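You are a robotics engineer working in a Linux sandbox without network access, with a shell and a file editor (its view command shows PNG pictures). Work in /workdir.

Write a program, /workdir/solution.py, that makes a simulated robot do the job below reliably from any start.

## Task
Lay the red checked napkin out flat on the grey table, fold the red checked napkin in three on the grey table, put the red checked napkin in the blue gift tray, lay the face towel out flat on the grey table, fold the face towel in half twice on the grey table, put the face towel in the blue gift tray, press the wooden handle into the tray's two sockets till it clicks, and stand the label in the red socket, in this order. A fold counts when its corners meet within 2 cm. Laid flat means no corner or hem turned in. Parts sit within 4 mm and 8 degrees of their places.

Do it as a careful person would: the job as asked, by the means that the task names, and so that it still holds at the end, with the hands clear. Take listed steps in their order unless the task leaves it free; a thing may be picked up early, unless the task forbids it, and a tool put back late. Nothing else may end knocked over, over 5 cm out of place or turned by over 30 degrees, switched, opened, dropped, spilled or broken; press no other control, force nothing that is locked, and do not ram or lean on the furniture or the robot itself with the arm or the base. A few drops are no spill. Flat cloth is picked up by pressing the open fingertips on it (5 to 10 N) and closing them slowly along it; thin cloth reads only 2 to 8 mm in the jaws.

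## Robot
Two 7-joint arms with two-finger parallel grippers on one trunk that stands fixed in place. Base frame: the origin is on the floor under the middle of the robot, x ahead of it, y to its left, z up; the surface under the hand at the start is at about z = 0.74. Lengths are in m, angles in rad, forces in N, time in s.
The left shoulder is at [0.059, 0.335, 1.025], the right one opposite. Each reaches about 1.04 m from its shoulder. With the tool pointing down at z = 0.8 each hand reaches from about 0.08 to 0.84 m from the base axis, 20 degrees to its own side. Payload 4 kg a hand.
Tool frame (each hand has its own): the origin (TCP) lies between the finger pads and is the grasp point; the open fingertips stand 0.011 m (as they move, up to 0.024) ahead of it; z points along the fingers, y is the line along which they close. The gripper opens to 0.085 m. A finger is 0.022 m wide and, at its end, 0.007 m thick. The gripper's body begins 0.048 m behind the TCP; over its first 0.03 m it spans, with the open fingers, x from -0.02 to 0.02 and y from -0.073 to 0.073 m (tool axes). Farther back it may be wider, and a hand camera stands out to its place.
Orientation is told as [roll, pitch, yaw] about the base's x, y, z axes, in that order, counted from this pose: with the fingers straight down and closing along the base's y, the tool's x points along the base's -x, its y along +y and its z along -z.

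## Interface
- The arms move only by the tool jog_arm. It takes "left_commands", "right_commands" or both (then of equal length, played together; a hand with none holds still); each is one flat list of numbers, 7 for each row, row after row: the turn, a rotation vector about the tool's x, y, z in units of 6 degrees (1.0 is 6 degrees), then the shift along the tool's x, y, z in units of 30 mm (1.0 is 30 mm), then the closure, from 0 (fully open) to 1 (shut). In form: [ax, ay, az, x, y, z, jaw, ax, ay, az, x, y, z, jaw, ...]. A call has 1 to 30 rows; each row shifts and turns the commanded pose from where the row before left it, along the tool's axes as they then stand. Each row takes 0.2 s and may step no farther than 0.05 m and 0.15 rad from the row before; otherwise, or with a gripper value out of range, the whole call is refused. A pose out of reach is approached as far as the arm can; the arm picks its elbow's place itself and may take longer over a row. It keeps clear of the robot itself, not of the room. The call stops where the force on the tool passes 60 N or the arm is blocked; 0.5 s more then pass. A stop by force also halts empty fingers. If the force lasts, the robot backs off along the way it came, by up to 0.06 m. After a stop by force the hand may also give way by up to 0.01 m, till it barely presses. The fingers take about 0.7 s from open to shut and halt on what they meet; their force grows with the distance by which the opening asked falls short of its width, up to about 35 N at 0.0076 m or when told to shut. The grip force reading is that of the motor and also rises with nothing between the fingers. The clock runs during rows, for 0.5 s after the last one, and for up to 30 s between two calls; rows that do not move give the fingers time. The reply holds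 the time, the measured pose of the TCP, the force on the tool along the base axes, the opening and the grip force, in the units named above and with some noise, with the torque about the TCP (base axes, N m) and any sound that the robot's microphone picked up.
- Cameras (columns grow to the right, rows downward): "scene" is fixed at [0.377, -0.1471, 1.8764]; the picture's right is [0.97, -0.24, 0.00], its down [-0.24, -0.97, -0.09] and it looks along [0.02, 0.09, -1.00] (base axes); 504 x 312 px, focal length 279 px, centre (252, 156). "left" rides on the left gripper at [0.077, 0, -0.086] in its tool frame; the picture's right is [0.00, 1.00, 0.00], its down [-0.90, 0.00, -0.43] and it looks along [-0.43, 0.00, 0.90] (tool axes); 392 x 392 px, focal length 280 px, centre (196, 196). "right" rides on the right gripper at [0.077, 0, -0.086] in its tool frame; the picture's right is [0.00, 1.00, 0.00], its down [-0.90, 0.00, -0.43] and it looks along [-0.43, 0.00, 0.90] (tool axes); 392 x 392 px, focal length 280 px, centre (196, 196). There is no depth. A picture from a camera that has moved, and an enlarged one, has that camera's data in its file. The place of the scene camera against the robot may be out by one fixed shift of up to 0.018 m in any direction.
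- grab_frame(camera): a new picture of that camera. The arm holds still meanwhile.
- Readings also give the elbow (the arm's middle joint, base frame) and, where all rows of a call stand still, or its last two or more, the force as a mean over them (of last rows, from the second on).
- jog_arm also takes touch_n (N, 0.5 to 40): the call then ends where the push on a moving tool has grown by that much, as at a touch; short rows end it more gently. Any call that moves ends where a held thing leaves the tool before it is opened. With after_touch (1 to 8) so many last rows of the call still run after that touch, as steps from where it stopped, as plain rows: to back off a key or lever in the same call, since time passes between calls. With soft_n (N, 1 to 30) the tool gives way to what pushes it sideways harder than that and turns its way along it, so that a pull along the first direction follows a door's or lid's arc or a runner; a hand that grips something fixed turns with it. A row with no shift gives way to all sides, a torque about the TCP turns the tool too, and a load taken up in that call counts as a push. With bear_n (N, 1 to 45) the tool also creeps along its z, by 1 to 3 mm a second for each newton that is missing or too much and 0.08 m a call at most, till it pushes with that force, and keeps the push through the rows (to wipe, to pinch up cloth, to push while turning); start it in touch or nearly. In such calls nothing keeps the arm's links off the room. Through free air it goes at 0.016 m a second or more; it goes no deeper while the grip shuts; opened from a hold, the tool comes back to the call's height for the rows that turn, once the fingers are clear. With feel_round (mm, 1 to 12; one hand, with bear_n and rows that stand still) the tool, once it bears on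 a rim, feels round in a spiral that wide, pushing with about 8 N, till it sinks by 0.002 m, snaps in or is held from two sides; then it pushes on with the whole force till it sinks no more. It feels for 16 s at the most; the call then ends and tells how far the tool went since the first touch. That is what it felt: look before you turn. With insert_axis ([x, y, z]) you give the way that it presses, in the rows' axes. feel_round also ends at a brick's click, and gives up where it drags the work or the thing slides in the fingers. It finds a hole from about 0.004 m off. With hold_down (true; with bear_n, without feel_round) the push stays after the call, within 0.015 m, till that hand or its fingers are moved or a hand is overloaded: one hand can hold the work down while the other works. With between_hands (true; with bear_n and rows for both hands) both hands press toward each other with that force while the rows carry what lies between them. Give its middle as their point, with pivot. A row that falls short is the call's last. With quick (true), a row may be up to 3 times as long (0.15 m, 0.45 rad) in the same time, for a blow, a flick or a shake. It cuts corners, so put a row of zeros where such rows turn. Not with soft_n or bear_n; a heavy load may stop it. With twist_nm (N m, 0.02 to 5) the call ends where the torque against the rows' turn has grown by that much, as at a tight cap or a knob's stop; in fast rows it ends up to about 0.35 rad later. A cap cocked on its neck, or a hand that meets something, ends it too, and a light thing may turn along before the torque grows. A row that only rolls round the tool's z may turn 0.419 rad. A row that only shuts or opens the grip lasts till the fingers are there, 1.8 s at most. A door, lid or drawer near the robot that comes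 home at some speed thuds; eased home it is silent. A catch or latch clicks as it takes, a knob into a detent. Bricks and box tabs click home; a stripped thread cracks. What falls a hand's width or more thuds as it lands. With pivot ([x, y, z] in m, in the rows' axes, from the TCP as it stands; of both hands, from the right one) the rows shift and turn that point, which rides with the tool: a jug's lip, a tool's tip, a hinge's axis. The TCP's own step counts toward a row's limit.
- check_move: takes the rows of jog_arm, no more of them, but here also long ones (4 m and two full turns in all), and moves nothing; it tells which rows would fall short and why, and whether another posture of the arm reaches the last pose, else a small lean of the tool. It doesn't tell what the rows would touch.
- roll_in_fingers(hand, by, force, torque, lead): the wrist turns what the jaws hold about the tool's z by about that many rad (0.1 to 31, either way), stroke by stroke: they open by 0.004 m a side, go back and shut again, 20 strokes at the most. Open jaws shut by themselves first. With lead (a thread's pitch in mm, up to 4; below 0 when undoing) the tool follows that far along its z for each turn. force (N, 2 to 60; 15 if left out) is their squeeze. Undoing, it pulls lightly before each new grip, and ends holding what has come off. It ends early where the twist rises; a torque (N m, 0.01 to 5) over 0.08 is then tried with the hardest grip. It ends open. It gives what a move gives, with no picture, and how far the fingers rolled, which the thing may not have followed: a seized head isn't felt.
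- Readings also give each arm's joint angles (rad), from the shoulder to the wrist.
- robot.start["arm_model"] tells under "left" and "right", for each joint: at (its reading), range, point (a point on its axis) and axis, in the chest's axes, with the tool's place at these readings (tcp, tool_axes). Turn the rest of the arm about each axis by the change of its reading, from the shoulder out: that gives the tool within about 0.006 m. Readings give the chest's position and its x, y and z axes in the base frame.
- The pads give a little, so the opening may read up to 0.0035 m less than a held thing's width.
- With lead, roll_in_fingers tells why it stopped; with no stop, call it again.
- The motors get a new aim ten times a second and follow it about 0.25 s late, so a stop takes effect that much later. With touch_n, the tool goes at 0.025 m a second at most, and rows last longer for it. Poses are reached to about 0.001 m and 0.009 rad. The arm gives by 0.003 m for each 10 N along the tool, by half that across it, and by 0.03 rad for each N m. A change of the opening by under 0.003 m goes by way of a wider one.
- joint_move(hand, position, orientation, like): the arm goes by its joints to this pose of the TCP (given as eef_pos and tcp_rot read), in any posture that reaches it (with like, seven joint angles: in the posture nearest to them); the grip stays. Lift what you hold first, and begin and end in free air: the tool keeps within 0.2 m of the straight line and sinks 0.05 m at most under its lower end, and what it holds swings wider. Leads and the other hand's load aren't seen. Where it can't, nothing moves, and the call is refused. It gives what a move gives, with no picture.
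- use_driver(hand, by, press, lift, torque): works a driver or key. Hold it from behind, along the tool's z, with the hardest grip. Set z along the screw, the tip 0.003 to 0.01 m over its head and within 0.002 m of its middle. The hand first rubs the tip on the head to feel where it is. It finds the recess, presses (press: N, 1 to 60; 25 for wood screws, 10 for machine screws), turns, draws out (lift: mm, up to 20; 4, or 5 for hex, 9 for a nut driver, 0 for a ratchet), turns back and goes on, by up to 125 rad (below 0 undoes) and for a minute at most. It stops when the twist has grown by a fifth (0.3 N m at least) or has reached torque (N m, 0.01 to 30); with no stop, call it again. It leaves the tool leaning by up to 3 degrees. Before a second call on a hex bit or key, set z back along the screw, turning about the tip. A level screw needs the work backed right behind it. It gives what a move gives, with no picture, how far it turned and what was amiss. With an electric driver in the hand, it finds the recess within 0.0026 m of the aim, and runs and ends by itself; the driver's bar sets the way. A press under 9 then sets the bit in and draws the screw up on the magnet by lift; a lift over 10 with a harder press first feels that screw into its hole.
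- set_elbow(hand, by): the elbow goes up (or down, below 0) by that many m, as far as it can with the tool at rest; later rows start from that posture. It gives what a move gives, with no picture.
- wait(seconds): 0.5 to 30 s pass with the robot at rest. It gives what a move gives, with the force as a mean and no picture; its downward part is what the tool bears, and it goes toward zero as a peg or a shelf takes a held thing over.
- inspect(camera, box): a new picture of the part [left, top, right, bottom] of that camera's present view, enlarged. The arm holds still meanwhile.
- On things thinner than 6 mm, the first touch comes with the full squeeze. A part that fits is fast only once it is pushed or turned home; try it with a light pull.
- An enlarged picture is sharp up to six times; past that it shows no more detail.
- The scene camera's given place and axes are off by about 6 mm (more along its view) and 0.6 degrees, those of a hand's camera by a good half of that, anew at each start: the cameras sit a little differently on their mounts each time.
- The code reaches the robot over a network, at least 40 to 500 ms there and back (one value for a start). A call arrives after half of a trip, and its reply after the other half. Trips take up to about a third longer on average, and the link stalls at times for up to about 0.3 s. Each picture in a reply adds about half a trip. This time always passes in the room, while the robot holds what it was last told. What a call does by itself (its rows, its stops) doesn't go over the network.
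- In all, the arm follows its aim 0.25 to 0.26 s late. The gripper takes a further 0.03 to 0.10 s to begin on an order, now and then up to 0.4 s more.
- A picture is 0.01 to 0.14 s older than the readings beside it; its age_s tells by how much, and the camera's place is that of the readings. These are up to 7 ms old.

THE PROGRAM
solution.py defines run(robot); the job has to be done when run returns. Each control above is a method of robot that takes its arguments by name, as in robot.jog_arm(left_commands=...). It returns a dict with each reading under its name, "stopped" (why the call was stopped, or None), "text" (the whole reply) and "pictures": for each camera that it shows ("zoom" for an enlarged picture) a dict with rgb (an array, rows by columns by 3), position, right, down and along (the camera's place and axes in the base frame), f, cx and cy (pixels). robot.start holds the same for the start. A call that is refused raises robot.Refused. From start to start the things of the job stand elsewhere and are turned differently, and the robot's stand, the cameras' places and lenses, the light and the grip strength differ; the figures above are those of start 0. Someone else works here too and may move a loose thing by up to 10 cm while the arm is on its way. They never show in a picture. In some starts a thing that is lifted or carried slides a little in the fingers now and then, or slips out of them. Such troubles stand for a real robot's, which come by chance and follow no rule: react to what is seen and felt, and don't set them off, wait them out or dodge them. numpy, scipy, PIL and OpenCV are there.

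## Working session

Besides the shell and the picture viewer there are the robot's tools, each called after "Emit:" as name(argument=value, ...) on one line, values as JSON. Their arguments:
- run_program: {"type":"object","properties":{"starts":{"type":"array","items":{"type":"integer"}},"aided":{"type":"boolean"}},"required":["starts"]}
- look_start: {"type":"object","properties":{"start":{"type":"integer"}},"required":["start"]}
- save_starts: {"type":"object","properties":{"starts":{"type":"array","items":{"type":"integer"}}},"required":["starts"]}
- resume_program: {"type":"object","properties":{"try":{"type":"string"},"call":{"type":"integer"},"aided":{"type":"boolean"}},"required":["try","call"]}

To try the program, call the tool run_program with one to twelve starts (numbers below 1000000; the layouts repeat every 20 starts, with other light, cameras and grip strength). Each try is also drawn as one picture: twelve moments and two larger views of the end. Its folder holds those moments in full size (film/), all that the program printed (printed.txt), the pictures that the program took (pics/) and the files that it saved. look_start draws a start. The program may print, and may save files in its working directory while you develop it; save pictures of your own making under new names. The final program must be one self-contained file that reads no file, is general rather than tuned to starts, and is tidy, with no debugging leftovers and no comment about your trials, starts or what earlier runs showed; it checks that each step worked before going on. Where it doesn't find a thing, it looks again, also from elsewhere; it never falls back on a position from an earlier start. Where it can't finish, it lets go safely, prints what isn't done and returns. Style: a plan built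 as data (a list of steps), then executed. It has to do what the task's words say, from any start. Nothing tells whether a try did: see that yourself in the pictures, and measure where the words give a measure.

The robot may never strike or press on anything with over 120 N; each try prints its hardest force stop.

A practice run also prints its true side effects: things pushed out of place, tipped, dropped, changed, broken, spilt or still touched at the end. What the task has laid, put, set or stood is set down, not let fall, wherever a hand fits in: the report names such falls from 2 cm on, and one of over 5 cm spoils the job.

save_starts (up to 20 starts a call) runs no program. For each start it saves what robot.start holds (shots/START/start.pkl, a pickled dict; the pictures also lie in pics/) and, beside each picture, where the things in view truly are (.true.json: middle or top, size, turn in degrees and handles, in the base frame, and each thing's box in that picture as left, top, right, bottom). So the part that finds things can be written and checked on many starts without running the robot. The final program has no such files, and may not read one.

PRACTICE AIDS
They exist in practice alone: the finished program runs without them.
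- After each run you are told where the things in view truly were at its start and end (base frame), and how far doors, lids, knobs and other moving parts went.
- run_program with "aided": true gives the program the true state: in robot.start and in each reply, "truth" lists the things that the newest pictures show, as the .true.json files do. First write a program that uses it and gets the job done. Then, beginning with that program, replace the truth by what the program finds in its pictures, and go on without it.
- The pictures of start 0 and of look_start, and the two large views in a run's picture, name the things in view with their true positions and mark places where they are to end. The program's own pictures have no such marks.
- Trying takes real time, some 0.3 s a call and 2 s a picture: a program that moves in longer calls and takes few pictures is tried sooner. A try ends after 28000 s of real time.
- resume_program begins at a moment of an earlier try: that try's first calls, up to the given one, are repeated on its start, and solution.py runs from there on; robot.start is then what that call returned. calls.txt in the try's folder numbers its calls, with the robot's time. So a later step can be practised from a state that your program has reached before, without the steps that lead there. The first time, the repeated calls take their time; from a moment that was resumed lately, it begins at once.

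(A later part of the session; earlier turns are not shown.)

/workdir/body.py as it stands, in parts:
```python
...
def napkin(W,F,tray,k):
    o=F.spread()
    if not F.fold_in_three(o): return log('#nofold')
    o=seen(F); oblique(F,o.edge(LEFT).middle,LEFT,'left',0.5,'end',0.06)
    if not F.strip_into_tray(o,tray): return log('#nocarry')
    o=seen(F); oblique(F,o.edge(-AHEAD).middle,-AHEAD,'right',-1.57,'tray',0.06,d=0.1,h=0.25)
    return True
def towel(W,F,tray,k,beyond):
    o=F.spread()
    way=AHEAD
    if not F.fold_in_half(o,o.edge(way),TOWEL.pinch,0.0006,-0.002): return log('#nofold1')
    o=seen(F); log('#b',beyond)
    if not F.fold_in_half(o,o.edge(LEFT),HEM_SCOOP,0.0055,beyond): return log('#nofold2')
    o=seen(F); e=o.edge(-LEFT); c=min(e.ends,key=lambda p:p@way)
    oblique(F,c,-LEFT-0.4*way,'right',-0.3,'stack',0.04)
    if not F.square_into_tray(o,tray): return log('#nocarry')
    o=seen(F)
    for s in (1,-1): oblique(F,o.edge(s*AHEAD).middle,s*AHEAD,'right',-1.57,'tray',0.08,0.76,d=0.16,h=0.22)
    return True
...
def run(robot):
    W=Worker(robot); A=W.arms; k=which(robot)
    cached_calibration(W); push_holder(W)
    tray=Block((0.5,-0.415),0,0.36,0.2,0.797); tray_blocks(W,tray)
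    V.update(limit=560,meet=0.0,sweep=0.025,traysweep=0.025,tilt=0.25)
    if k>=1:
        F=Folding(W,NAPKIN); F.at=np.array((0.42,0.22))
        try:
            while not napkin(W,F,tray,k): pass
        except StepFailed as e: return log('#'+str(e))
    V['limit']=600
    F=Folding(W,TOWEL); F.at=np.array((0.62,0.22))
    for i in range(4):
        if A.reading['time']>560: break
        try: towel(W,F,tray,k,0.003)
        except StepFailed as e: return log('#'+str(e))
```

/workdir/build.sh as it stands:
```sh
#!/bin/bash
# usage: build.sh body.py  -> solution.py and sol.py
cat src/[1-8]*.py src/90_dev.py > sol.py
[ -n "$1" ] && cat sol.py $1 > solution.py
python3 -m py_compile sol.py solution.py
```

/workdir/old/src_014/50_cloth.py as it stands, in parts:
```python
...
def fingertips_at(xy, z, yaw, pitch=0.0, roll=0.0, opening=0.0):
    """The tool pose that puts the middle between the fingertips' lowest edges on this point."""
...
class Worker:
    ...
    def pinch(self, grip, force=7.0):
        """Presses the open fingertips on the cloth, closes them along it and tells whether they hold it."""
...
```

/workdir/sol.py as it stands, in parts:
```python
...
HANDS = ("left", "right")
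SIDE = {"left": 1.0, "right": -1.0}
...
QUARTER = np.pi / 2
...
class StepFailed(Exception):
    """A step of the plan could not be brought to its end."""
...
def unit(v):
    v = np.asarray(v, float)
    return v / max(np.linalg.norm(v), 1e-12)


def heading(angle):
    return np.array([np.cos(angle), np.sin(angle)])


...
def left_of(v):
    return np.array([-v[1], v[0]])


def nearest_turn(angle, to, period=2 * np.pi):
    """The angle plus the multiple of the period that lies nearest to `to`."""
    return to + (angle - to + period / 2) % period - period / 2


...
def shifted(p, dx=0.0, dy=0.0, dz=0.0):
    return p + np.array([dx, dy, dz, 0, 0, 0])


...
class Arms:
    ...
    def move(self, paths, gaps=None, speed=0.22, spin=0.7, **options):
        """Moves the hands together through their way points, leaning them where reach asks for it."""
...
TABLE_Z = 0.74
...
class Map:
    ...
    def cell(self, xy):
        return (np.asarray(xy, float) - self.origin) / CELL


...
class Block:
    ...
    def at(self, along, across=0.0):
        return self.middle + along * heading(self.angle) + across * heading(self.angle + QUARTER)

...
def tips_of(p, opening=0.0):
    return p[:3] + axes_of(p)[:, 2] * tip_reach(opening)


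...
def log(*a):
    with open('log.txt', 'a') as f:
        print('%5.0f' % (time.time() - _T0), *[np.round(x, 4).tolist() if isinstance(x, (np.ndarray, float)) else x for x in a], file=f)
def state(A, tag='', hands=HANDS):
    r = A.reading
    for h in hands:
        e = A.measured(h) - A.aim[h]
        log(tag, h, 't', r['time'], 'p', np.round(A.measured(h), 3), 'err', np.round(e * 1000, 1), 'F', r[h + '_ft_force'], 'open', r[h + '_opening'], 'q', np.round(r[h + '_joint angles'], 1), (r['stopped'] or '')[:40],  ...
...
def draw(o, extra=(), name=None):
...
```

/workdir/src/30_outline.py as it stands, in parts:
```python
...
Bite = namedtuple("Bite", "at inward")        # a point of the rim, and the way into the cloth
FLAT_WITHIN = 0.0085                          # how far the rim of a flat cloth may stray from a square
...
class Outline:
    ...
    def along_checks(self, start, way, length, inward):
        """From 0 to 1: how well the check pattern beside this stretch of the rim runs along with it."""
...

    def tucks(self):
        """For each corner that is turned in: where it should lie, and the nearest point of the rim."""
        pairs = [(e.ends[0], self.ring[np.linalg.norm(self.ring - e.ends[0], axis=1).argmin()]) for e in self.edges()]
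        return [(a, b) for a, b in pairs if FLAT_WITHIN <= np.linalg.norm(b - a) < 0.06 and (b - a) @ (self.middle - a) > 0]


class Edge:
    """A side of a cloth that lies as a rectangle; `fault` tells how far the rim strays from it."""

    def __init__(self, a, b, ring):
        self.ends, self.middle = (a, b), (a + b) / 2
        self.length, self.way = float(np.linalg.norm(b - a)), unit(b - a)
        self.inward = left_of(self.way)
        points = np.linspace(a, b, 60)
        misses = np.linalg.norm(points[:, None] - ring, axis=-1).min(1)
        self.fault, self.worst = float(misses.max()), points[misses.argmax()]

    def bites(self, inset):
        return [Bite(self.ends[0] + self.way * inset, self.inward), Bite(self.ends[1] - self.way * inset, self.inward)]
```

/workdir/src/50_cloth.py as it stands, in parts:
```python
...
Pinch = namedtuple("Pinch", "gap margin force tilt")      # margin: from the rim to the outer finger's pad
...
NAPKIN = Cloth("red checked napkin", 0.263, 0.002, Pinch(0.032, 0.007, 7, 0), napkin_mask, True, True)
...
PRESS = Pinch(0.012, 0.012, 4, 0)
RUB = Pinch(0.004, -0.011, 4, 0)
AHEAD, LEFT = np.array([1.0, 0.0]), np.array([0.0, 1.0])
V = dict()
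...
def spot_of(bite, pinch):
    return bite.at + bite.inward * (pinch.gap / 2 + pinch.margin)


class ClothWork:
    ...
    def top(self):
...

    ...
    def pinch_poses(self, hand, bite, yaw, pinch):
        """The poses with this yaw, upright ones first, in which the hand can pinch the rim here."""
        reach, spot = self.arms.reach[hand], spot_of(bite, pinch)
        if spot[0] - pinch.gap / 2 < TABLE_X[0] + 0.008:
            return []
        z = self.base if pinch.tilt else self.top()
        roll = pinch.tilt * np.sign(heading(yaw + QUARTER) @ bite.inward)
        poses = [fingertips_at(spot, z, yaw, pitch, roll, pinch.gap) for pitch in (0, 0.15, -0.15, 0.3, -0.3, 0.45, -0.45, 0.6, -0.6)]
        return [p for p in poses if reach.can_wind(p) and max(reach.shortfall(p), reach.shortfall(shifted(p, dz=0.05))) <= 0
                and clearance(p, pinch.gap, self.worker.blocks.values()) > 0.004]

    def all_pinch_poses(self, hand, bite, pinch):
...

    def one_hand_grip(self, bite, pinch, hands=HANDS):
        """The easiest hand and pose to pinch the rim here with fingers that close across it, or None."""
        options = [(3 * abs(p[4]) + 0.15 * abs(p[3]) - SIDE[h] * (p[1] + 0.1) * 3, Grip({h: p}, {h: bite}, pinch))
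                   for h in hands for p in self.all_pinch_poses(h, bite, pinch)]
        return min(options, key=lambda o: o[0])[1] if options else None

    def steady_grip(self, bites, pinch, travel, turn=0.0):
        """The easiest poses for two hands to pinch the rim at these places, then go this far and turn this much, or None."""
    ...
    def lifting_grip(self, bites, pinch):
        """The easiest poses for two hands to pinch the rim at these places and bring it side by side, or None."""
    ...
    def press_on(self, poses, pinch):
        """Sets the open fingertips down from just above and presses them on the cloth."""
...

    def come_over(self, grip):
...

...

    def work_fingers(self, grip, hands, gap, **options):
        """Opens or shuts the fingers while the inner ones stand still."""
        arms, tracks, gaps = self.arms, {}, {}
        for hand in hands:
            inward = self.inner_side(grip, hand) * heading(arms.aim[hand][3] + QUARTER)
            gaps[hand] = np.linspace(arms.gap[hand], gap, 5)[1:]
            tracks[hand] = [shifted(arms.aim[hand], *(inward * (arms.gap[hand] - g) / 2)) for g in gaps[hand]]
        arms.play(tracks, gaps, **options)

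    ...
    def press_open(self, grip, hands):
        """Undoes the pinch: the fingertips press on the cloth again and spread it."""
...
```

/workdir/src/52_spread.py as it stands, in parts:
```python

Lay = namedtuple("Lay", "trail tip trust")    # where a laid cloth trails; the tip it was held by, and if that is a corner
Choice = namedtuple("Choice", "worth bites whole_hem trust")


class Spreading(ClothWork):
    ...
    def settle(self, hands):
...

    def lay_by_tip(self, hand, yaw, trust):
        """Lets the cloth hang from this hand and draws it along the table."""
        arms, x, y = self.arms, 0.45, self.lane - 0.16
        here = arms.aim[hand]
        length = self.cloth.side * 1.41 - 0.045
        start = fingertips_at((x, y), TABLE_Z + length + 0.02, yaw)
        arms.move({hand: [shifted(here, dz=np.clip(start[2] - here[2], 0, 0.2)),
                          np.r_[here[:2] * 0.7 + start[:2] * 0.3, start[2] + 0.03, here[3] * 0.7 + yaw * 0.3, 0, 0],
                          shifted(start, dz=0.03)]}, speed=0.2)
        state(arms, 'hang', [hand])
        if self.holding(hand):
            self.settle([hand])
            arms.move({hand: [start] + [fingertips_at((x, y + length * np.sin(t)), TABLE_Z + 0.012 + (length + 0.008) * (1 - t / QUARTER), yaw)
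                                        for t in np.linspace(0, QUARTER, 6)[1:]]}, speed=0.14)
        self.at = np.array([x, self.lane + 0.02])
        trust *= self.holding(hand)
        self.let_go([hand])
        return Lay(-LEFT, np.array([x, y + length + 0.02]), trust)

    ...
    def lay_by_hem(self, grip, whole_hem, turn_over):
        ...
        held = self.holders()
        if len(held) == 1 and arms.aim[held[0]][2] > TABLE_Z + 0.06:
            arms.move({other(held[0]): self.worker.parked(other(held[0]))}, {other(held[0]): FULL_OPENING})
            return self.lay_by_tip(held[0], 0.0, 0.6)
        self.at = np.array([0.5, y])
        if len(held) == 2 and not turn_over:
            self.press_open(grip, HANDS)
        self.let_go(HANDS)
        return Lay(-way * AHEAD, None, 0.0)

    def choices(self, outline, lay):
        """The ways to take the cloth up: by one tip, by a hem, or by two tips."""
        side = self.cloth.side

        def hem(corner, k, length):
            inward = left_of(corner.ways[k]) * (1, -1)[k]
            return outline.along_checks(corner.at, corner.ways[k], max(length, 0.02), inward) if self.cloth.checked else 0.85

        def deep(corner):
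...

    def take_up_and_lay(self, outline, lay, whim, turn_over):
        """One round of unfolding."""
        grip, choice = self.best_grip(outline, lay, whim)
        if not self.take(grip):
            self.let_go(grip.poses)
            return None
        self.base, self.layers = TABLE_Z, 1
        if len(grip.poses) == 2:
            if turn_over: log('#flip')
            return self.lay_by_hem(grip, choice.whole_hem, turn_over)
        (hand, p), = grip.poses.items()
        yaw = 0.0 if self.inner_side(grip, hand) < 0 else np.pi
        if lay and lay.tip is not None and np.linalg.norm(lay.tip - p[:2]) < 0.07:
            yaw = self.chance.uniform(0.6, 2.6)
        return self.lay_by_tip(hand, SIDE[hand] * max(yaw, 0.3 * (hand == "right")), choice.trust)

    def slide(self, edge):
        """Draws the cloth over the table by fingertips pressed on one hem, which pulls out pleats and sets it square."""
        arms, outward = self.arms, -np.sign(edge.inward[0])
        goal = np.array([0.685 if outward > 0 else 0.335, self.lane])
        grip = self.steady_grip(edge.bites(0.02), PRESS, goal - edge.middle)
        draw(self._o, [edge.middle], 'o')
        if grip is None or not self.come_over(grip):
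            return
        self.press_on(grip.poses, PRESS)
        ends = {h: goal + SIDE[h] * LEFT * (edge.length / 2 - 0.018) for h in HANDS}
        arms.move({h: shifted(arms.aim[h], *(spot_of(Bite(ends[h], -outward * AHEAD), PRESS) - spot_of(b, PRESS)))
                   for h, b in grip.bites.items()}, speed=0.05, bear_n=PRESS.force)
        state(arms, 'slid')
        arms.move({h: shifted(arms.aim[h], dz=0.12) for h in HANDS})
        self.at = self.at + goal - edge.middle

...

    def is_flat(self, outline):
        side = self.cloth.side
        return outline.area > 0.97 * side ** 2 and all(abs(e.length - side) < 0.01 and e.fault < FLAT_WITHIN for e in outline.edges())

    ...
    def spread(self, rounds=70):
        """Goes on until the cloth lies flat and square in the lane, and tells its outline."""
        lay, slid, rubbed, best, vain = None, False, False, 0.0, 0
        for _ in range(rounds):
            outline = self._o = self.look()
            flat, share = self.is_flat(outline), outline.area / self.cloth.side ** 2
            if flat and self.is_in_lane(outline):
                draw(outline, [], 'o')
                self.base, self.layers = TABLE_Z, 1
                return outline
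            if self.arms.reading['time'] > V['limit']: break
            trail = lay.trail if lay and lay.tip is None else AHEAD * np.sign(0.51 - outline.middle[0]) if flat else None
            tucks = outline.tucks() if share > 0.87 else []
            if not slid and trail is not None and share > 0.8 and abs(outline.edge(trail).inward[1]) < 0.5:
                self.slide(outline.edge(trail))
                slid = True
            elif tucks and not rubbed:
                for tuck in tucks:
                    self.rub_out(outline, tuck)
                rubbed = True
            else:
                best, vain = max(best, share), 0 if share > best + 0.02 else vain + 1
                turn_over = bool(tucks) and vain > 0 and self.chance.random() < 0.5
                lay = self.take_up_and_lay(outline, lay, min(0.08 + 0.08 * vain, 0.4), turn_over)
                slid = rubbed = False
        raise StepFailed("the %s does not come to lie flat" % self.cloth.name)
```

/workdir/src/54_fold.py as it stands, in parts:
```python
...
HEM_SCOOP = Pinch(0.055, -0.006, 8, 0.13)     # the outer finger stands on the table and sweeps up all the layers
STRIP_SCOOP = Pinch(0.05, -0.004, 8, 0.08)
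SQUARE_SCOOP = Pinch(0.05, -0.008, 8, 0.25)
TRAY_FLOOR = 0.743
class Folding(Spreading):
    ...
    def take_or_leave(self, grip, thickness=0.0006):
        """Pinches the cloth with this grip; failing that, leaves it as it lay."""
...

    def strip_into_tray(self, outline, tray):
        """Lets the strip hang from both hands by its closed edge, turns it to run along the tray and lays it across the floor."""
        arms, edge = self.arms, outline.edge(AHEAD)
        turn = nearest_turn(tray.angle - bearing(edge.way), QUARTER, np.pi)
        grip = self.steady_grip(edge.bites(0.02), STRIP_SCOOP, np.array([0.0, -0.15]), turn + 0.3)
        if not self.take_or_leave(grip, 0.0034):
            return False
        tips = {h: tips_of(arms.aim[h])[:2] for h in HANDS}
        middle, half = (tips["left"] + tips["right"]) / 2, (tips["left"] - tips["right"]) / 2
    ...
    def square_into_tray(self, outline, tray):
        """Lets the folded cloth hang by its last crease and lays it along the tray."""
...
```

```bash
cd /workdir && cp -r src old/src_023 && python3 - <<'EOF'
import re
def sub(f, a, b, n=1):
    s=open(f).read(); assert a in s, (f,a[:60]); open(f,'w').write(s.replace(a,b,n))
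def between(f, a, b, new):
    s=open(f).read(); i=s.index(a); j=s.index(b,i) if b else len(s); open(f,'w').write(s[:i]+new+s[j:])

# outline
between('src/30_outline.py','    def tucks(self):','class Edge:','''    def covers(self, points):
        return ndimage.map_coordinates(self.mask, self.map.cell(points).T, order=0).all()

    def tucks(self):
        """Where a corner or a stretch of hem is turned in: the place where it should lie, and the nearest point of the rim."""
        edges = self.edges()
        places = [e.ends[0] for e in edges] + [e.worst for e in edges if np.linalg.norm(e.worst - e.middle) < 0.35 * e.length]
        pairs = [(p, self.ring[np.linalg.norm(self.ring - p, axis=1).argmin()]) for p in places]
        return [(a, b) for a, b in pairs if FLAT_WITHIN <= np.linalg.norm(b - a) < 0.05 and (b - a) @ (self.middle - a) > 0]


''')
sub('src/30_outline.py','''    def bites(self, inset):
        return [Bite(self.ends[0] + self.way * inset, self.inward), Bite(self.ends[1] - self.way * inset, self.inward)]''',
'''    def bites(self, insets):
        first, last = np.broadcast_to(insets, 2)
        return [Bite(self.ends[0] + self.way * first, self.inward), Bite(self.ends[1] - self.way * last, self.inward)]''')
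# cloth
sub('src/50_cloth.py','RUB = Pinch(0.004, -0.011, 4, 0)\n','')
sub('src/50_cloth.py','z = self.base if pinch.tilt else self.top()','z = self.base if pinch.tilt > 0 else self.top()')
sub('src/50_cloth.py','''                   for h in hands for p in self.all_pinch_poses(h, bite, pinch)]''','''                   for h in hands if h == "left" or bite.at[1] < 0.05 for p in self.all_pinch_poses(h, bite, pinch)]''')
# spread
f='src/52_spread.py'
sub(f,'''Lay = namedtuple("Lay", "trail tip trust")    # where a laid cloth trails; the tip it was held by, and if that is a corner''',
'''Lay = namedtuple("Lay", "trail tip trust turned")     # where a laid cloth trails, the tip it was held by, if that is a corner''')
sub(f,'return Lay(-LEFT, np.array([x, y + length + 0.02]), trust)','return Lay(-LEFT, np.array([x, y + length + 0.02]), trust, False)')
sub(f,'return Lay(-way * AHEAD, None, 0.0)','return Lay(-way * AHEAD, None, 0.0, turn_over)')
between(f,'    def choices(self, outline, lay):','    def take_up_and_lay(','''    def hem_trust(self, outline, corner, k, length):
        """From 0 to 1: how likely this stretch of the rim is a hem and not a crease."""
        inward = left_of(corner.ways[k]) * (1, -1)[k]
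        return outline.along_checks(corner.at, corner.ways[k], max(length, 0.02), inward) if self.cloth.checked else 0.85

    def corner_trust(self, outline, lay):
        """From 0 to 1 for each tip of the outline: how likely it is a corner of the cloth."""
        trust = {}
        for c in outline.corners:
            hems = [self.hem_trust(outline, c, k, min(c.lengths[k], 0.045)) for k in (0, 1)]
            trust[c] = max(c.squareness * np.sqrt(hems[0] * hems[1]), 0.1)
            if lay and lay.tip is not None:
                if (outline.ring @ lay.trail).max() - c.at @ lay.trail < 0.01:
                    trust[c] = max(trust[c], 0.35)
                if np.linalg.norm(c.at - lay.tip) < 0.04:
                    trust[c] = max(trust[c], 0.7 * lay.trust)
        return trust

    def hem_choices(self, outline, trust):
        """Ways to take the cloth up by a corner and a second point of its hem."""
        side = self.cloth.side
        for c, k in itertools.product(outline.corners, (0, 1)):
            run, length = c.runs[k], c.lengths[k]
            if not 0.04 < length < side + 0.02:
                continue
            way = unit(run[-1] - c.at) if length > SHORTEST_HEM else c.ways[k]
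            inward = left_of(way) * (1, -1)[k]
            partner = max([trust[d] for d in outline.corners if np.linalg.norm(d.at - run[-1]) < 0.02], default=0)
            share = min(length / side, 1)
            worth = np.sqrt(trust[c] * self.hem_trust(outline, c, k, length)) * (0.1 + 0.6 * share + 0.6 * partner * share ** 8)
            second = c.at + way * (max(length, SHORTEST_HEM) - 0.016)
            for depth in (0.0, 0.01, 0.02, 0.03):
                if outline.covers(second + np.outer(depth + np.array([0.006, 0.02, 0.04]), inward)):
                    bites = [Bite(c.at + way * 0.016, inward), Bite(second + inward * depth, inward)]
                    yield Choice(worth * (1 - 8 * depth), bites, share > 0.96, trust[c])
                    break

    def choices(self, outline, lay):
        """The ways to take the cloth up: by one tip, by a hem, or by two corners."""
        side, trust = self.cloth.side, self.corner_trust(outline, lay)
        tips = {c: Bite(c.at + c.inward * 0.012, c.inward) for c in outline.corners}
        spread = np.clip((outline.area / side ** 2 - 0.3) / 0.3, 0, 1)
        found = [Choice(1e-4, [Bite(outline.middle - way * 0.024, way)], False, 0.0) for way in (AHEAD, LEFT)]
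        for c, tip in tips.items():
            worth = 0.07 + 0.07 * trust[c] + 0.04 * (outline.middle - c.at) @ c.inward / side
            again = lay and lay.tip is not None and np.linalg.norm(c.at - lay.tip) < 0.04
            found.append(Choice(worth * (1 - 0.7 * spread) * (0.6 if again else 1), [tip], False, trust[c]))
        if outline.area < 0.24 * side ** 2 or self.base != TABLE_Z or outline.middle[1] > self.lane + 0.2:
            return found
        found += self.hem_choices(outline, trust)
        for c, d in itertools.combinations(outline.corners, 2):
            span = np.linalg.norm(c.at - d.at) / side
            if 0.35 < span < 1.03:
                found.append(Choice((0.45 + 0.4 * span) * trust[c] * trust[d], [tips[c], tips[d]], False, trust[c]))
        return found

    def best_grip(self, outline, lay, whim):
        """The most promising choice that the hands can reach. Some chance keeps it from repeating a vain one."""
        def rated(choice):
            places = np.array([b.at for b in choice.bites])
            worth = choice.worth * (1 - 0.2 * unit(places[0] - places[-1])[0] ** 2) * np.exp(whim * self.chance.normal())
            if lay and lay.tip is None and (places @ lay.trail).max() < (outline.ring @ lay.trail).min() + 0.04:
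                worth *= 0.1 if lay.turned else 0.6
            elif lay and lay.turned and (places @ lay.trail).min() < (outline.ring @ lay.trail).min() + 0.04:
                worth *= 0.4
            return choice._replace(worth=worth)

        best = None
        for choice in sorted(map(rated, self.choices(outline, lay)), key=lambda c: -c.worth):
            if best and choice.worth < best[1].worth:
                break
            bites = choice.bites
            grip = self.lifting_grip(bites, self.cloth.pinch) if len(bites) == 2 else self.one_hand_grip(bites[0], self.cloth.pinch)
            if grip is not None:
                worth = choice.worth * (1 - 0.8 * abs(min(p[4] for p in grip.poses.values())) * (len(bites) == 1))
                if not best or worth > best[1].worth:
                    best = grip, choice._replace(worth=worth)
        if not best:
            raise StepFailed("no hand can reach the " + self.cloth.name)
        choice = best[1]; bites = choice.bites
        log('choice', choice.worth, [np.round(b.at, 3).tolist() for b in bites], choice.whole_hem, choice.trust, whim)
        draw(outline, [b.at + b.inward * d for b in bites for d in (0, 0.02)], 'o')
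        return best

''')
sub(f,"abs(min(p[4] for p in grip.poses.values()))","max(abs(p[4]) for p in grip.poses.values())")
sub(f,'Choice = namedtuple("Choice", "worth bites whole_hem trust")\n','Choice = namedtuple("Choice", "worth bites whole_hem trust")\nSHORTEST_HEM = 0.112                          # that both hands can pinch side by side\n')
between(f,'    def slide(self, edge):','    def is_flat(','''    def slide(self, edge, tucks):
        """Draws the cloth over the table by fingertips pressed on one hem, which pulls out pleats and sets it square."""
        arms, outward = self.arms, -np.sign(edge.inward[0])
        goal = np.array([0.685 if outward > 0 else 0.335, self.lane])
        insets = [0.02 + max([1.41 * np.linalg.norm(b - a) for a, b in tucks if np.linalg.norm(a - end) < 0.01], default=0) for end in edge.ends]
        grip = self.steady_grip(edge.bites(insets), PRESS, goal - edge.middle)
        draw(self._o, [b.at for b in edge.bites(insets)], 'o'); log('#slide')
        if grip is None or not self.come_over(grip):
            return
        self.press_on(grip.poses, PRESS)
        ends = {h: goal + SIDE[h] * LEFT * (np.linalg.norm(b.at - edge.middle) + 0.002) for h, b in grip.bites.items()}
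        arms.move({h: shifted(arms.aim[h], *(spot_of(Bite(ends[h], -outward * AHEAD), PRESS) - spot_of(b, PRESS)))
                   for h, b in grip.bites.items()}, speed=0.05, bear_n=PRESS.force)
        state(arms, 'slid')
        arms.move({h: shifted(arms.aim[h], dz=0.12) for h in HANDS})
        self.at = self.at + goal - edge.middle

    def rub_out(self, place, rim):
        """One finger holds the cloth down while the other one rubs a turned-in flap outward."""
        depth = np.linalg.norm(rim - place)
        rub = Pinch(0.012, np.clip(2 * depth - 0.005, depth + 0.012, 0.068), 4, -0.03)
        grip = self.one_hand_grip(Bite(place, unit(rim - place)), rub)
        draw(self._o, [place, rim], 'o'); log('#rub%.0f' % (depth * 1000), grip is not None)
        if grip is None or not self.come_over(grip):
            return
        self.press_on(grip.poses, rub)
        self.work_fingers(grip, grip.poses, rub.margin + rub.gap + 0.003, 8, bear_n=rub.force)
        state(self.arms, 'rubbed', list(grip.poses))
        self.arms.move({h: shifted(self.arms.aim[h], dz=0.12) for h in grip.poses})

''')
between(f,'            trail = lay.trail if lay and lay.tip is None','        raise StepFailed("the %s does not come','''            trail = lay.trail if lay and lay.tip is None else AHEAD * np.sign(0.51 - outline.middle[0]) if flat else None
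            tucks, turned = outline.tucks() if share > 0.78 else [], bool(lay and lay.turned)
            if not slid and not turned and trail is not None and share > 0.8 and abs(outline.edge(trail).inward[1]) < 0.5:
                self.slide(outline.edge(trail), tucks)
                slid = True
            elif tucks and not rubbed and (turned or share > 0.87):
                for tuck in tucks:
                    self.rub_out(*tuck)
                rubbed = True
            else:
                best, vain = max(best, share), 0 if share > best + 0.02 else vain + 1
                small = any(np.linalg.norm(a - b) < 0.028 for a, b in tucks)
                turn_over = rubbed and not turned and bool(tucks) and (small or vain > 0) and share > 0.92
                lay = self.take_up_and_lay(outline, lay, min(0.05 + 0.04 * vain, 0.25), turn_over)
                slid = rubbed = False
''')
sub('src/50_cloth.py','def work_fingers(self, grip, hands, gap, **options):','def work_fingers(self, grip, hands, gap, rows=4, **options):')
sub('src/50_cloth.py','np.linspace(arms.gap[hand], gap, 5)[1:]','np.linspace(arms.gap[hand], gap, rows + 1)[1:]')
# fold
f='src/54_fold.py'
sub(f,'STRIP_SCOOP = Pinch(0.05, -0.004, 8, 0.08)\n','')
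between(f,'    def strip_into_tray(',None,'''    def into_tray(self, outline, tray, pinch, thickness):
        """Lets the folded cloth hang by its left end and lays it along the tray."""
        arms, hand, edge = self.arms, "right", outline.edge(LEFT)
        grip = self.one_hand_grip(Bite(edge.middle, edge.inward), pinch, [hand])
        if not self.take_or_leave(grip, thickness):
            return False
        here, length = arms.aim[hand], outline.edge(AHEAD).length
        drop = length - pinch.gap - pinch.margin
        way = -np.sign(heading(here[3] + QUARTER) @ edge.inward)
        yaw, floor = nearest_turn(tray.angle - QUARTER, -QUARTER, np.pi), TRAY_FLOOR + V['under']
        start, along = tips_of(here)[:2], way * heading(yaw + QUARTER)
        touch = tray.middle - along * (length / 2 + 0.005)
        path = [fingertips_at(start + edge.inward * drop * (1 - np.cos(t)) * 0.7, TABLE_Z + 0.02 + drop * np.sin(t), here[3]) for t in (0.5, 1, 1.57)]
        path += [shifted(path[-1], dz=0.075), fingertips_at(touch, TABLE_Z + drop + 0.095, yaw), fingertips_at(touch, floor + drop + 0.03, yaw)]
        arms.move({hand: path}, speed=0.12, spin=0.6)
        state(arms, 'hang', [hand])
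        self.settle([hand])
        level = floor + self.layers * self.cloth.thickness + 0.003 * self.cloth.limp
        arms.move({hand: [fingertips_at(touch + along * (drop + 0.015) * np.sin(t), level + (floor + drop + 0.03 - level) * (1 - t / QUARTER), yaw)
                          for t in np.linspace(0, QUARTER, 6)[1:]]}, speed=0.07)
        state(arms, 'down', [hand])
        if self.cloth.limp:
            self.press_open(grip, [hand])
        else:
            self.work_fingers(grip, [hand], pinch.gap)
        arms.move({hand: shifted(arms.aim[hand], dz=0.15)})
        self.at, self.base = tray.middle, floor
        return True
''')
sub('src/50_cloth.py','if h == "left" or bite.at[1] < 0.05 for p','if h == "left" or len(hands) == 1 or bite.at[1] < 0.05 for p')
sub('body.py',"if not F.strip_into_tray(o,tray)","V['under']=0\n    if not F.into_tray(o,tray,NAPKIN.pinch,0.0034)")
sub('body.py',"if not F.square_into_tray(o,tray)","V['under']=0.008\n    if not F.into_tray(o,tray,SQUARE_SCOOP,0.008)")
sub('body.py',"if k>=1:","if True:")
EOF
./build.sh body.py && FLAT=1 python3 mock.py 3 runs/017_start11/v018.pkl; tail -5 /tmp/mock/log.txt | cut -c1-200
sed -i 's/V.update(limit=560/V.update(limit=560/' body.py; ls runs/023_start9/*.pkl | head -40 | tail -30 >/dev/null; timeout 100 python3 mock.py 3 runs/023_start9/v004.pkl runs/023_start9/v004.pkl runs/023_start9/v008.pkl runs/023_start9/v008.pkl  runs/023_start9/v012.pkl runs/023_start9/v012.pkl runs/017_start11/v018.pkl runs/017_start11/v018.pkl; grep -E "choice|#|Error|Trace" /tmp/mock/log.txt | head -20 | cut -c1-200
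```

```text
    2 down right t 0.0 p [0.597, -0.415, 0.776, -1.571, 0.0, -0.0] err [0.1, -0.0, 0.1, -0.0, 0.0, -0.0] F [0.6, 0.0, 0.2] open 0.009 q [-0.0, 0.4, -0.7, 1.5, 0.2, 1.4, 2.5]  
    2 area 0.0645 len [0.258, 0.256, 0.25, 0.2498] fault [0.0037, 0.0076, 0.0076, 0.0037] mid [0.4459, -0.1185] True
    2 true (72 -268 z36) (-258 69 z4) (-187 37 z5) (-135 121 z9) [[0.485, 0.278, 0.776], [0.369, 0.267, 0.744], [0.34, 0.194, 0.745], [0.427, 0.147, 0.749]] top 0.81
    3 #tray 12
    4 #the face towel is nowhere to be seen
    1 choice 0.0759 [[0.424, 0.028], [0.464, -0.045]] False 0.1 0.05
    2 choice 0.0895 [[0.424, 0.027], [0.464, -0.045]] False 0.1 0.09
    2 choice 0.1168 [[0.371, -0.034]] False 0.1 0.13
    3 choice 0.253 [[0.399, -0.294], [0.432, -0.122]] False 0.35 0.17
    4 #slide
    4 choice 1.2376 [[0.314, -0.012], [0.329, -0.24]] True 0.9236 0.05
    5 choice 0.2281 [[0.53, -0.119], [0.538, -0.038]] False 0.929 0.09
    5 choice 0.2844 [[0.511, -0.129], [0.425, -0.099]] False 0.9302 0.13
    6 choice 0.0702 [[0.424, 0.027], [0.464, -0.045]] False 0.1 0.17
    6 choice 0.0749 [[0.424, 0.027], [0.464, -0.045]] False 0.1 0.21
    7 choice 0.1713 [[0.353, -0.06]] False 0.1 0.25
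    7 choice 0.145 [[0.399, -0.294], [0.432, -0.122]] False 0.35 0.25
    8 #slide
    9 choice 1.1443 [[0.327, -0.241], [0.315, -0.011]] True 0.926 0.25
    9 choice 0.2867 [[0.511, -0.129], [0.425, -0.099]] False 0.929 0.25
   10 choice 0.2431 [[0.511, -0.129], [0.425, -0.099]] False 0.9296 0.25
   10 choice 0.094 [[0.424, 0.027], [0.464, -0.045]] False 0.1 0.25
   11 choice 0.0723 [[0.424, 0.027], [0.464, -0.045]] False 0.1 0.25
   12 choice 0.1188 [[0.371, -0.034]] False 0.1 0.25
   12 choice 0.2764 [[0.399, -0.294], [0.432, -0.122]] False 0.35 0.25
```

Emit:
run_program(starts=[0,1,2,3,4,5,6,7,8,9,10,11], aided=true)

```text
start 0: the program ran to its end; ended at 586 s after 333 calls; force stops 0; side effects: none; picture: runs/024_start0/film.png
truly, at the start (base frame, m): red checked napkin middle [0.412, 0.218, 0.767]; grey table top [0.605, -0.1, 0.74], turned -90.0 degrees; blue gift tray top [0.5, -0.415, 0.743], turned -90.0 degrees; face towel middle [0.636, 0.221, 0.76]; label middle [0.584, 0.062, 0.79], turned -76.0 degrees; tray handle middle [0.62, -0.093, 0.819], turned -76.0 degrees; woven table mat middle [0.394, 0.215, 0.741], turned -89.0 degrees; woven table mat middle [0.631, 0.247, 0.741], turned -86.0 degrees; trimmings holder middle [0.617, -0.069, 0.752], turned -76.0 degrees; gift tray middle [0.492, -0.415, 0.769], turned -90.0 degrees
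truly, at the end (base frame, m): red checked napkin middle [0.372, -0.126, 0.744]; grey table top [0.605, -0.1, 0.74], turned -90.0 degrees; blue gift tray top [0.5, -0.415, 0.743], turned -90.0 degrees; face towel middle [0.636, 0.221, 0.76]; label middle [0.764, 0.039, 0.79], turned -89.0 degrees; tray handle middle [0.762, -0.118, 0.818], turned -90.0 degrees; woven table mat middle [0.394, 0.215, 0.741], turned -89.0 degrees; woven table mat middle [0.631, 0.247, 0.741], turned -86.0 degrees

start 1: the program ran to its end; ended at 647 s after 363 calls; force stops 0; side effects: none; picture: runs/024_start1/film.png
truly, at the start (base frame, m): red checked napkin middle [0.41, 0.22, 0.767]; grey table top [0.605, -0.1, 0.74], turned -90.0 degrees; blue gift tray top [0.5, -0.415, 0.743], turned -90.0 degrees; face towel middle [0.636, 0.224, 0.761]; label middle [0.631, 0.026, 0.79], turned -80.0 degrees; tray handle middle [0.655, -0.131, 0.819], turned -80.0 degrees; woven table mat middle [0.403, 0.22, 0.741], turned -96.0 degrees; woven table mat middle [0.625, 0.217, 0.741], turned -93.0 degrees; gift tray middle [0.492, -0.415, 0.769], turned -90.0 degrees; trimmings holder middle [0.654, -0.107, 0.752], turned -80.0 degrees
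truly, at the end (base frame, m): red checked napkin middle [0.487, -0.126, 0.746]; grey table top [0.605, -0.1, 0.74], turned -90.0 degrees; blue gift tray top [0.5, -0.415, 0.743], turned -90.0 degrees; face towel middle [0.636, 0.224, 0.761]; label middle [0.765, 0.027, 0.79], turned -90.0 degrees; tray handle middle [0.762, -0.131, 0.818], turned -90.0 degrees; woven table mat middle [0.403, 0.22, 0.741], turned -96.0 degrees; woven table mat middle [0.625, 0.217, 0.741], turned -93.0 degrees

start 2: the program ran to its end; ended at 574 s after 309 calls; force stops 0; side effects: none; picture: runs/024_start2/film.png
truly, at the start (base frame, m): red checked napkin middle [0.416, 0.217, 0.766]; grey table top [0.605, -0.1, 0.74], turned -90.0 degrees; blue gift tray top [0.5, -0.415, 0.743], turned -90.0 degrees; face towel middle [0.637, 0.221, 0.759]; label middle [0.664, 0.01, 0.79], turned -66.0 degrees; tray handle middle [0.725, -0.136, 0.819], turned -66.0 degrees; gift tray middle [0.492, -0.415, 0.769], turned -90.0 degrees; woven table mat middle [0.387, 0.156, 0.741], turned -88.0 degrees; trimmings holder middle [0.719, -0.113, 0.752], turned -66.0 degrees; woven table mat middle [0.649, 0.163, 0.741], turned -98.0 degrees
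truly, at the end (base frame, m): red checked napkin middle [0.471, -0.122, 0.742]; grey table top [0.605, -0.1, 0.74], turned -90.0 degrees; blue gift tray top [0.5, -0.415, 0.743], turned -90.0 degrees; face towel middle [0.637, 0.221, 0.759]; label middle [0.753, 0.031, 0.79], turned -81.0 degrees; tray handle middle [0.771, -0.125, 0.818], turned -82.0 degrees; woven table mat middle [0.387, 0.156, 0.741], turned -88.0 degrees

start 3: the program ran to its end; ended at 611 s after 328 calls; force stops 0; side effects: none; picture: runs/024_start3/film.png
truly, at the start (base frame, m): red checked napkin middle [0.412, 0.22, 0.768]; grey table top [0.605, -0.1, 0.74], turned -90.0 degrees; blue gift tray top [0.5, -0.415, 0.743], turned -90.0 degrees; face towel middle [0.638, 0.22, 0.76]; label middle [0.722, 0.054, 0.79], turned -98.0 degrees; tray handle middle [0.698, -0.103, 0.819], turned -98.0 degrees; woven table mat middle [0.624, 0.253, 0.741], turned -88.0 degrees; woven table mat middle [0.396, 0.236, 0.741], turned -95.0 degrees; trimmings holder middle [0.704, -0.079, 0.752], turned -98.0 degrees; gift tray middle [0.492, -0.415, 0.769], turned -90.0 degrees
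truly, at the end (base frame, m): red checked napkin middle [0.495, -0.404, 0.748]; grey table top [0.605, -0.1, 0.74], turned -90.0 degrees; blue gift tray top [0.5, -0.415, 0.743], turned -90.0 degrees; face towel middle [0.479, -0.08, 0.745]; label middle [0.767, 0.039, 0.79], turned -90.0 degrees; tray handle middle [0.763, -0.119, 0.818], turned -90.0 degrees; woven table mat middle [0.396, 0.236, 0.741], turned -95.0 degrees; woven table mat middle [0.616, 0.264, 0.741], turned -86.0 degrees; gift tray middle [0.492, -0.415, 0.769], turned -90.0 degrees

start 4: the program ran to its end; ended at 578 s after 280 calls; force stops 0; side effects: none; picture: runs/024_start4/film.png
truly, at the start (base frame, m): red checked napkin middle [0.412, 0.219, 0.768]; grey table top [0.605, -0.1, 0.74], turned -90.0 degrees; blue gift tray top [0.5, -0.415, 0.743], turned -90.0 degrees; face towel middle [0.636, 0.223, 0.76]; label middle [0.588, 0.031, 0.79], turned -76.0 degrees; tray handle middle [0.623, -0.124, 0.819], turned -76.0 degrees; trimmings holder middle [0.62, -0.1, 0.752], turned -76.0 degrees; gift tray middle [0.492, -0.415, 0.769], turned -90.0 degrees; woven table mat middle [0.398, 0.238, 0.741], turned -82.0 degrees; woven table mat middle [0.648, 0.201, 0.741], turned -81.0 degrees
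truly, at the end (base frame, m): red checked napkin middle [0.464, -0.135, 0.743]; grey table top [0.605, -0.1, 0.74], turned -90.0 degrees; blue gift tray top [0.5, -0.415, 0.743], turned -90.0 degrees; face towel middle [0.636, 0.223, 0.76]; label middle [0.766, 0.031, 0.79], turned -90.0 degrees; tray handle middle [0.763, -0.127, 0.818], turned -90.0 degrees; woven table mat middle [0.398, 0.238, 0.741], turned -82.0 degrees; gift tray middle [0.492, -0.415, 0.769], turned -90.0 degrees

start 5: the program ran to its end; ended at 595 s after 301 calls; force stops 0; side effects: none; picture: runs/024_start5/film.png
truly, at the start (base frame, m): red checked napkin middle [0.413, 0.225, 0.768]; grey table top [0.605, -0.1, 0.74], turned -90.0 degrees; blue gift tray top [0.5, -0.415, 0.743], turned -90.0 degrees; face towel middle [0.636, 0.222, 0.76]; label middle [0.663, 0.043, 0.79], turned -114.0 degrees; tray handle middle [0.597, -0.102, 0.819], turned -114.0 degrees; trimmings holder middle [0.609, -0.081, 0.752], turned -114.0 degrees; gift tray middle [0.492, -0.415, 0.769], turned -90.0 degrees; woven table mat middle [0.383, 0.155, 0.741], turned -89.0 degrees; woven table mat middle [0.595, 0.257, 0.741], turned -91.0 degrees
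truly, at the end (base frame, m): red checked napkin middle [0.486, -0.13, 0.745]; grey table top [0.605, -0.1, 0.74], turned -90.0 degrees; blue gift tray top [0.5, -0.415, 0.743], turned -90.0 degrees; face towel middle [0.636, 0.222, 0.76]; label middle [0.766, 0.021, 0.79], turned -89.0 degrees; tray handle middle [0.763, -0.137, 0.818], turned -90.0 degrees; woven table mat middle [0.595, 0.257, 0.741], turned -91.0 degrees; woven table mat middle [0.382, 0.153, 0.741], turned -89.0 degrees

start 6: the program ran to its end; ended at 597 s after 298 calls; force stops 0; side effects: none; picture: runs/024_start6/film.png
truly, at the start (base frame, m): red checked napkin middle [0.411, 0.219, 0.767]; grey table top [0.605, -0.1, 0.74], turned -90.0 degrees; blue gift tray top [0.5, -0.415, 0.743], turned -90.0 degrees; face towel middle [0.637, 0.22, 0.759]; label middle [0.555, 0.065, 0.79], turned -82.0 degrees; tray handle middle [0.575, -0.092, 0.819], turned -82.0 degrees; woven table mat middle [0.396, 0.118, 0.741], turned -82.0 degrees; trimmings holder middle [0.575, -0.068, 0.752], turned -82.0 degrees; gift tray middle [0.492, -0.415, 0.769], turned -90.0 degrees; woven table mat middle [0.654, 0.216, 0.741], turned -93.0 degrees
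truly, at the end (base frame, m): red checked napkin middle [0.509, -0.232, 0.75]; grey table top [0.605, -0.1, 0.74], turned -90.0 degrees; blue gift tray top [0.499, -0.42, 0.743], turned -89.0 degrees; face towel middle [0.637, 0.22, 0.759]; label middle [0.765, 0.031, 0.79], turned -90.0 degrees; tray handle middle [0.762, -0.127, 0.818], turned -90.0 degrees; woven table mat middle [0.446, 0.108, 0.741], turned -81.0 degrees

start 7: the program ran to its end; ended at 598 s after 294 calls; force stops 0; side effects: none; picture: runs/024_start7/film.png
truly, at the start (base frame, m): red checked napkin middle [0.401, 0.225, 0.764]; grey table top [0.605, -0.1, 0.74], turned -90.0 degrees; blue gift tray top [0.5, -0.415, 0.743], turned -90.0 degrees; face towel middle [0.636, 0.224, 0.762]; label middle [0.648, 0.065, 0.79], turned -92.0 degrees; tray handle middle [0.638, -0.094, 0.819], turned -92.0 degrees; trimmings holder middle [0.642, -0.07, 0.752], turned -92.0 degrees; woven table mat middle [0.387, 0.127, 0.741], turned -90.0 degrees; gift tray middle [0.492, -0.415, 0.769], turned -90.0 degrees; woven table mat middle [0.651, 0.221, 0.741], turned -98.0 degrees
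truly, at the end (base frame, m): red checked napkin middle [0.496, -0.124, 0.745]; grey table top [0.605, -0.1, 0.74], turned -90.0 degrees; blue gift tray top [0.5, -0.415, 0.743], turned -90.0 degrees; face towel middle [0.636, 0.224, 0.762]; label middle [0.765, 0.031, 0.79], turned -90.0 degrees; tray handle middle [0.763, -0.126, 0.818], turned -90.0 degrees; woven table mat middle [0.387, 0.128, 0.741], turned -90.0 degrees; woven table mat middle [0.651, 0.221, 0.741], turned -98.0 degrees; gift tray middle [0.492, -0.415, 0.769], turned -90.0 degrees

start 8: the program ran to its end; ended at 591 s after 340 calls; force stops 0; side effects: none; picture: runs/024_start8/film.png
truly, at the start (base frame, m): red checked napkin middle [0.41, 0.219, 0.767]; grey table top [0.605, -0.1, 0.74], turned -90.0 degrees; blue gift tray top [0.5, -0.415, 0.743], turned -90.0 degrees; face towel middle [0.633, 0.223, 0.759]; label middle [0.602, 0.057, 0.79], turned -70.0 degrees; tray handle middle [0.654, -0.093, 0.819], turned -70.0 degrees; woven table mat middle [0.401, 0.2, 0.741], turned -88.0 degrees; gift tray middle [0.492, -0.415, 0.769], turned -90.0 degrees; woven table mat middle [0.661, 0.234, 0.741], turned -92.0 degrees; trimmings holder middle [0.649, -0.069, 0.752], turned -70.0 degrees
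truly, at the end (base frame, m): red checked napkin middle [0.632, -0.113, 0.747]; grey table top [0.605, -0.1, 0.74], turned -90.0 degrees; blue gift tray top [0.5, -0.415, 0.743], turned -90.0 degrees; face towel middle [0.633, 0.223, 0.759]; label middle [0.765, 0.048, 0.79], turned -89.0 degrees; tray handle middle [0.762, -0.11, 0.818], turned -90.0 degrees; woven table mat middle [0.401, 0.2, 0.741], turned -88.0 degrees; woven table mat middle [0.661, 0.234, 0.741], turned -92.0 degrees; gift tray middle [0.492, -0.415, 0.769], turned -90.0 degrees

start 9: the program ran to its end; ended at 575 s after 305 calls; force stops 0; side effects: none; picture: runs/024_start9/film.png
truly, at the start (base frame, m): red checked napkin middle [0.409, 0.225, 0.765]; grey table top [0.605, -0.1, 0.74], turned -90.0 degrees; blue gift tray top [0.5, -0.415, 0.743], turned -90.0 degrees; face towel middle [0.636, 0.224, 0.762]; label middle [0.52, 0.059, 0.79], turned -75.0 degrees; tray handle middle [0.559, -0.095, 0.819], turned -75.0 degrees; woven table mat middle [0.403, 0.247, 0.741], turned -97.0 degrees; woven table mat middle [0.633, 0.237, 0.741], turned -92.0 degrees; trimmings holder middle [0.556, -0.071, 0.752], turned -75.0 degrees; gift tray middle [0.492, -0.415, 0.769], turned -90.0 degrees; woven caddy middle [0.84, 0.39, 0.795], turned -86.0 degrees
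truly, at the end (base frame, m): red checked napkin middle [0.36, -0.121, 0.747]; grey table top [0.605, -0.1, 0.74], turned -90.0 degrees; blue gift tray top [0.5, -0.415, 0.743], turned -90.0 degrees; face towel middle [0.636, 0.224, 0.762]; label middle [0.765, 0.034, 0.79], turned -90.0 degrees; tray handle middle [0.762, -0.124, 0.818], turned -90.0 degrees; woven table mat middle [0.403, 0.247, 0.741], turned -97.0 degrees; woven table mat middle [0.633, 0.237, 0.741], turned -92.0 degrees

start 10: the program ran to its end; ended at 660 s after 367 calls; force stops 0; side effects: none; picture: runs/024_start10/film.png
truly, at the start (base frame, m): red checked napkin middle [0.405, 0.227, 0.764]; grey table top [0.605, -0.1, 0.74], turned -90.0 degrees; blue gift tray top [0.5, -0.415, 0.743], turned -90.0 degrees; face towel middle [0.636, 0.223, 0.759]; label middle [0.565, 0.017, 0.79], turned -86.0 degrees; tray handle middle [0.572, -0.142, 0.819], turned -86.0 degrees; woven table mat middle [0.389, 0.226, 0.741], turned -94.0 degrees; trimmings holder middle [0.573, -0.117, 0.752], turned -86.0 degrees; woven table mat middle [0.643, 0.23, 0.741], turned -81.0 degrees; gift tray middle [0.492, -0.415, 0.769], turned -90.0 degrees
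truly, at the end (base frame, m): red checked napkin middle [0.483, -0.413, 0.752]; grey table top [0.605, -0.1, 0.74], turned -90.0 degrees; blue gift tray top [0.5, -0.415, 0.743], turned -90.0 degrees; face towel middle [0.636, 0.223, 0.759]; tray handle middle [0.764, -0.135, 0.818], turned -90.0 degrees; gift tray middle [0.492, -0.415, 0.769], turned -90.0 degrees; woven table mat middle [0.389, 0.226, 0.741], turned -94.0 degrees; woven table mat middle [0.643, 0.23, 0.741], turned -81.0 degrees

start 11: the program ran to its end; ended at 566 s after 318 calls; force stops 0; side effects: none; picture: runs/024_start11/film.png
truly, at the start (base frame, m): red checked napkin middle [0.412, 0.22, 0.769]; grey table top [0.605, -0.1, 0.74], turned -90.0 degrees; blue gift tray top [0.5, -0.415, 0.743], turned -90.0 degrees; face towel middle [0.636, 0.224, 0.762]; label middle [0.628, 0.027, 0.79], turned -95.0 degrees; tray handle middle [0.611, -0.131, 0.819], turned -95.0 degrees; woven table mat middle [0.393, 0.189, 0.741], turned -97.0 degrees; gift tray middle [0.492, -0.415, 0.769], turned -90.0 degrees; woven table mat middle [0.618, 0.228, 0.741], turned -86.0 degrees; trimmings holder middle [0.616, -0.107, 0.752], turned -95.0 degrees
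truly, at the end (base frame, m): red checked napkin middle [0.451, -0.152, 0.743]; grey table top [0.605, -0.1, 0.74], turned -90.0 degrees; blue gift tray top [0.5, -0.415, 0.743], turned -90.0 degrees; face towel middle [0.636, 0.224, 0.762]; label middle [0.767, 0.023, 0.79], turned -90.0 degrees; tray handle middle [0.763, -0.135, 0.818], turned -90.0 degrees; woven table mat middle [0.394, 0.189, 0.741], turned -97.0 degrees; woven table mat middle [0.618, 0.228, 0.741], turned -86.0 degrees; gift tray middle [0.492, -0.415, 0.769], turned -90.0 degrees
```

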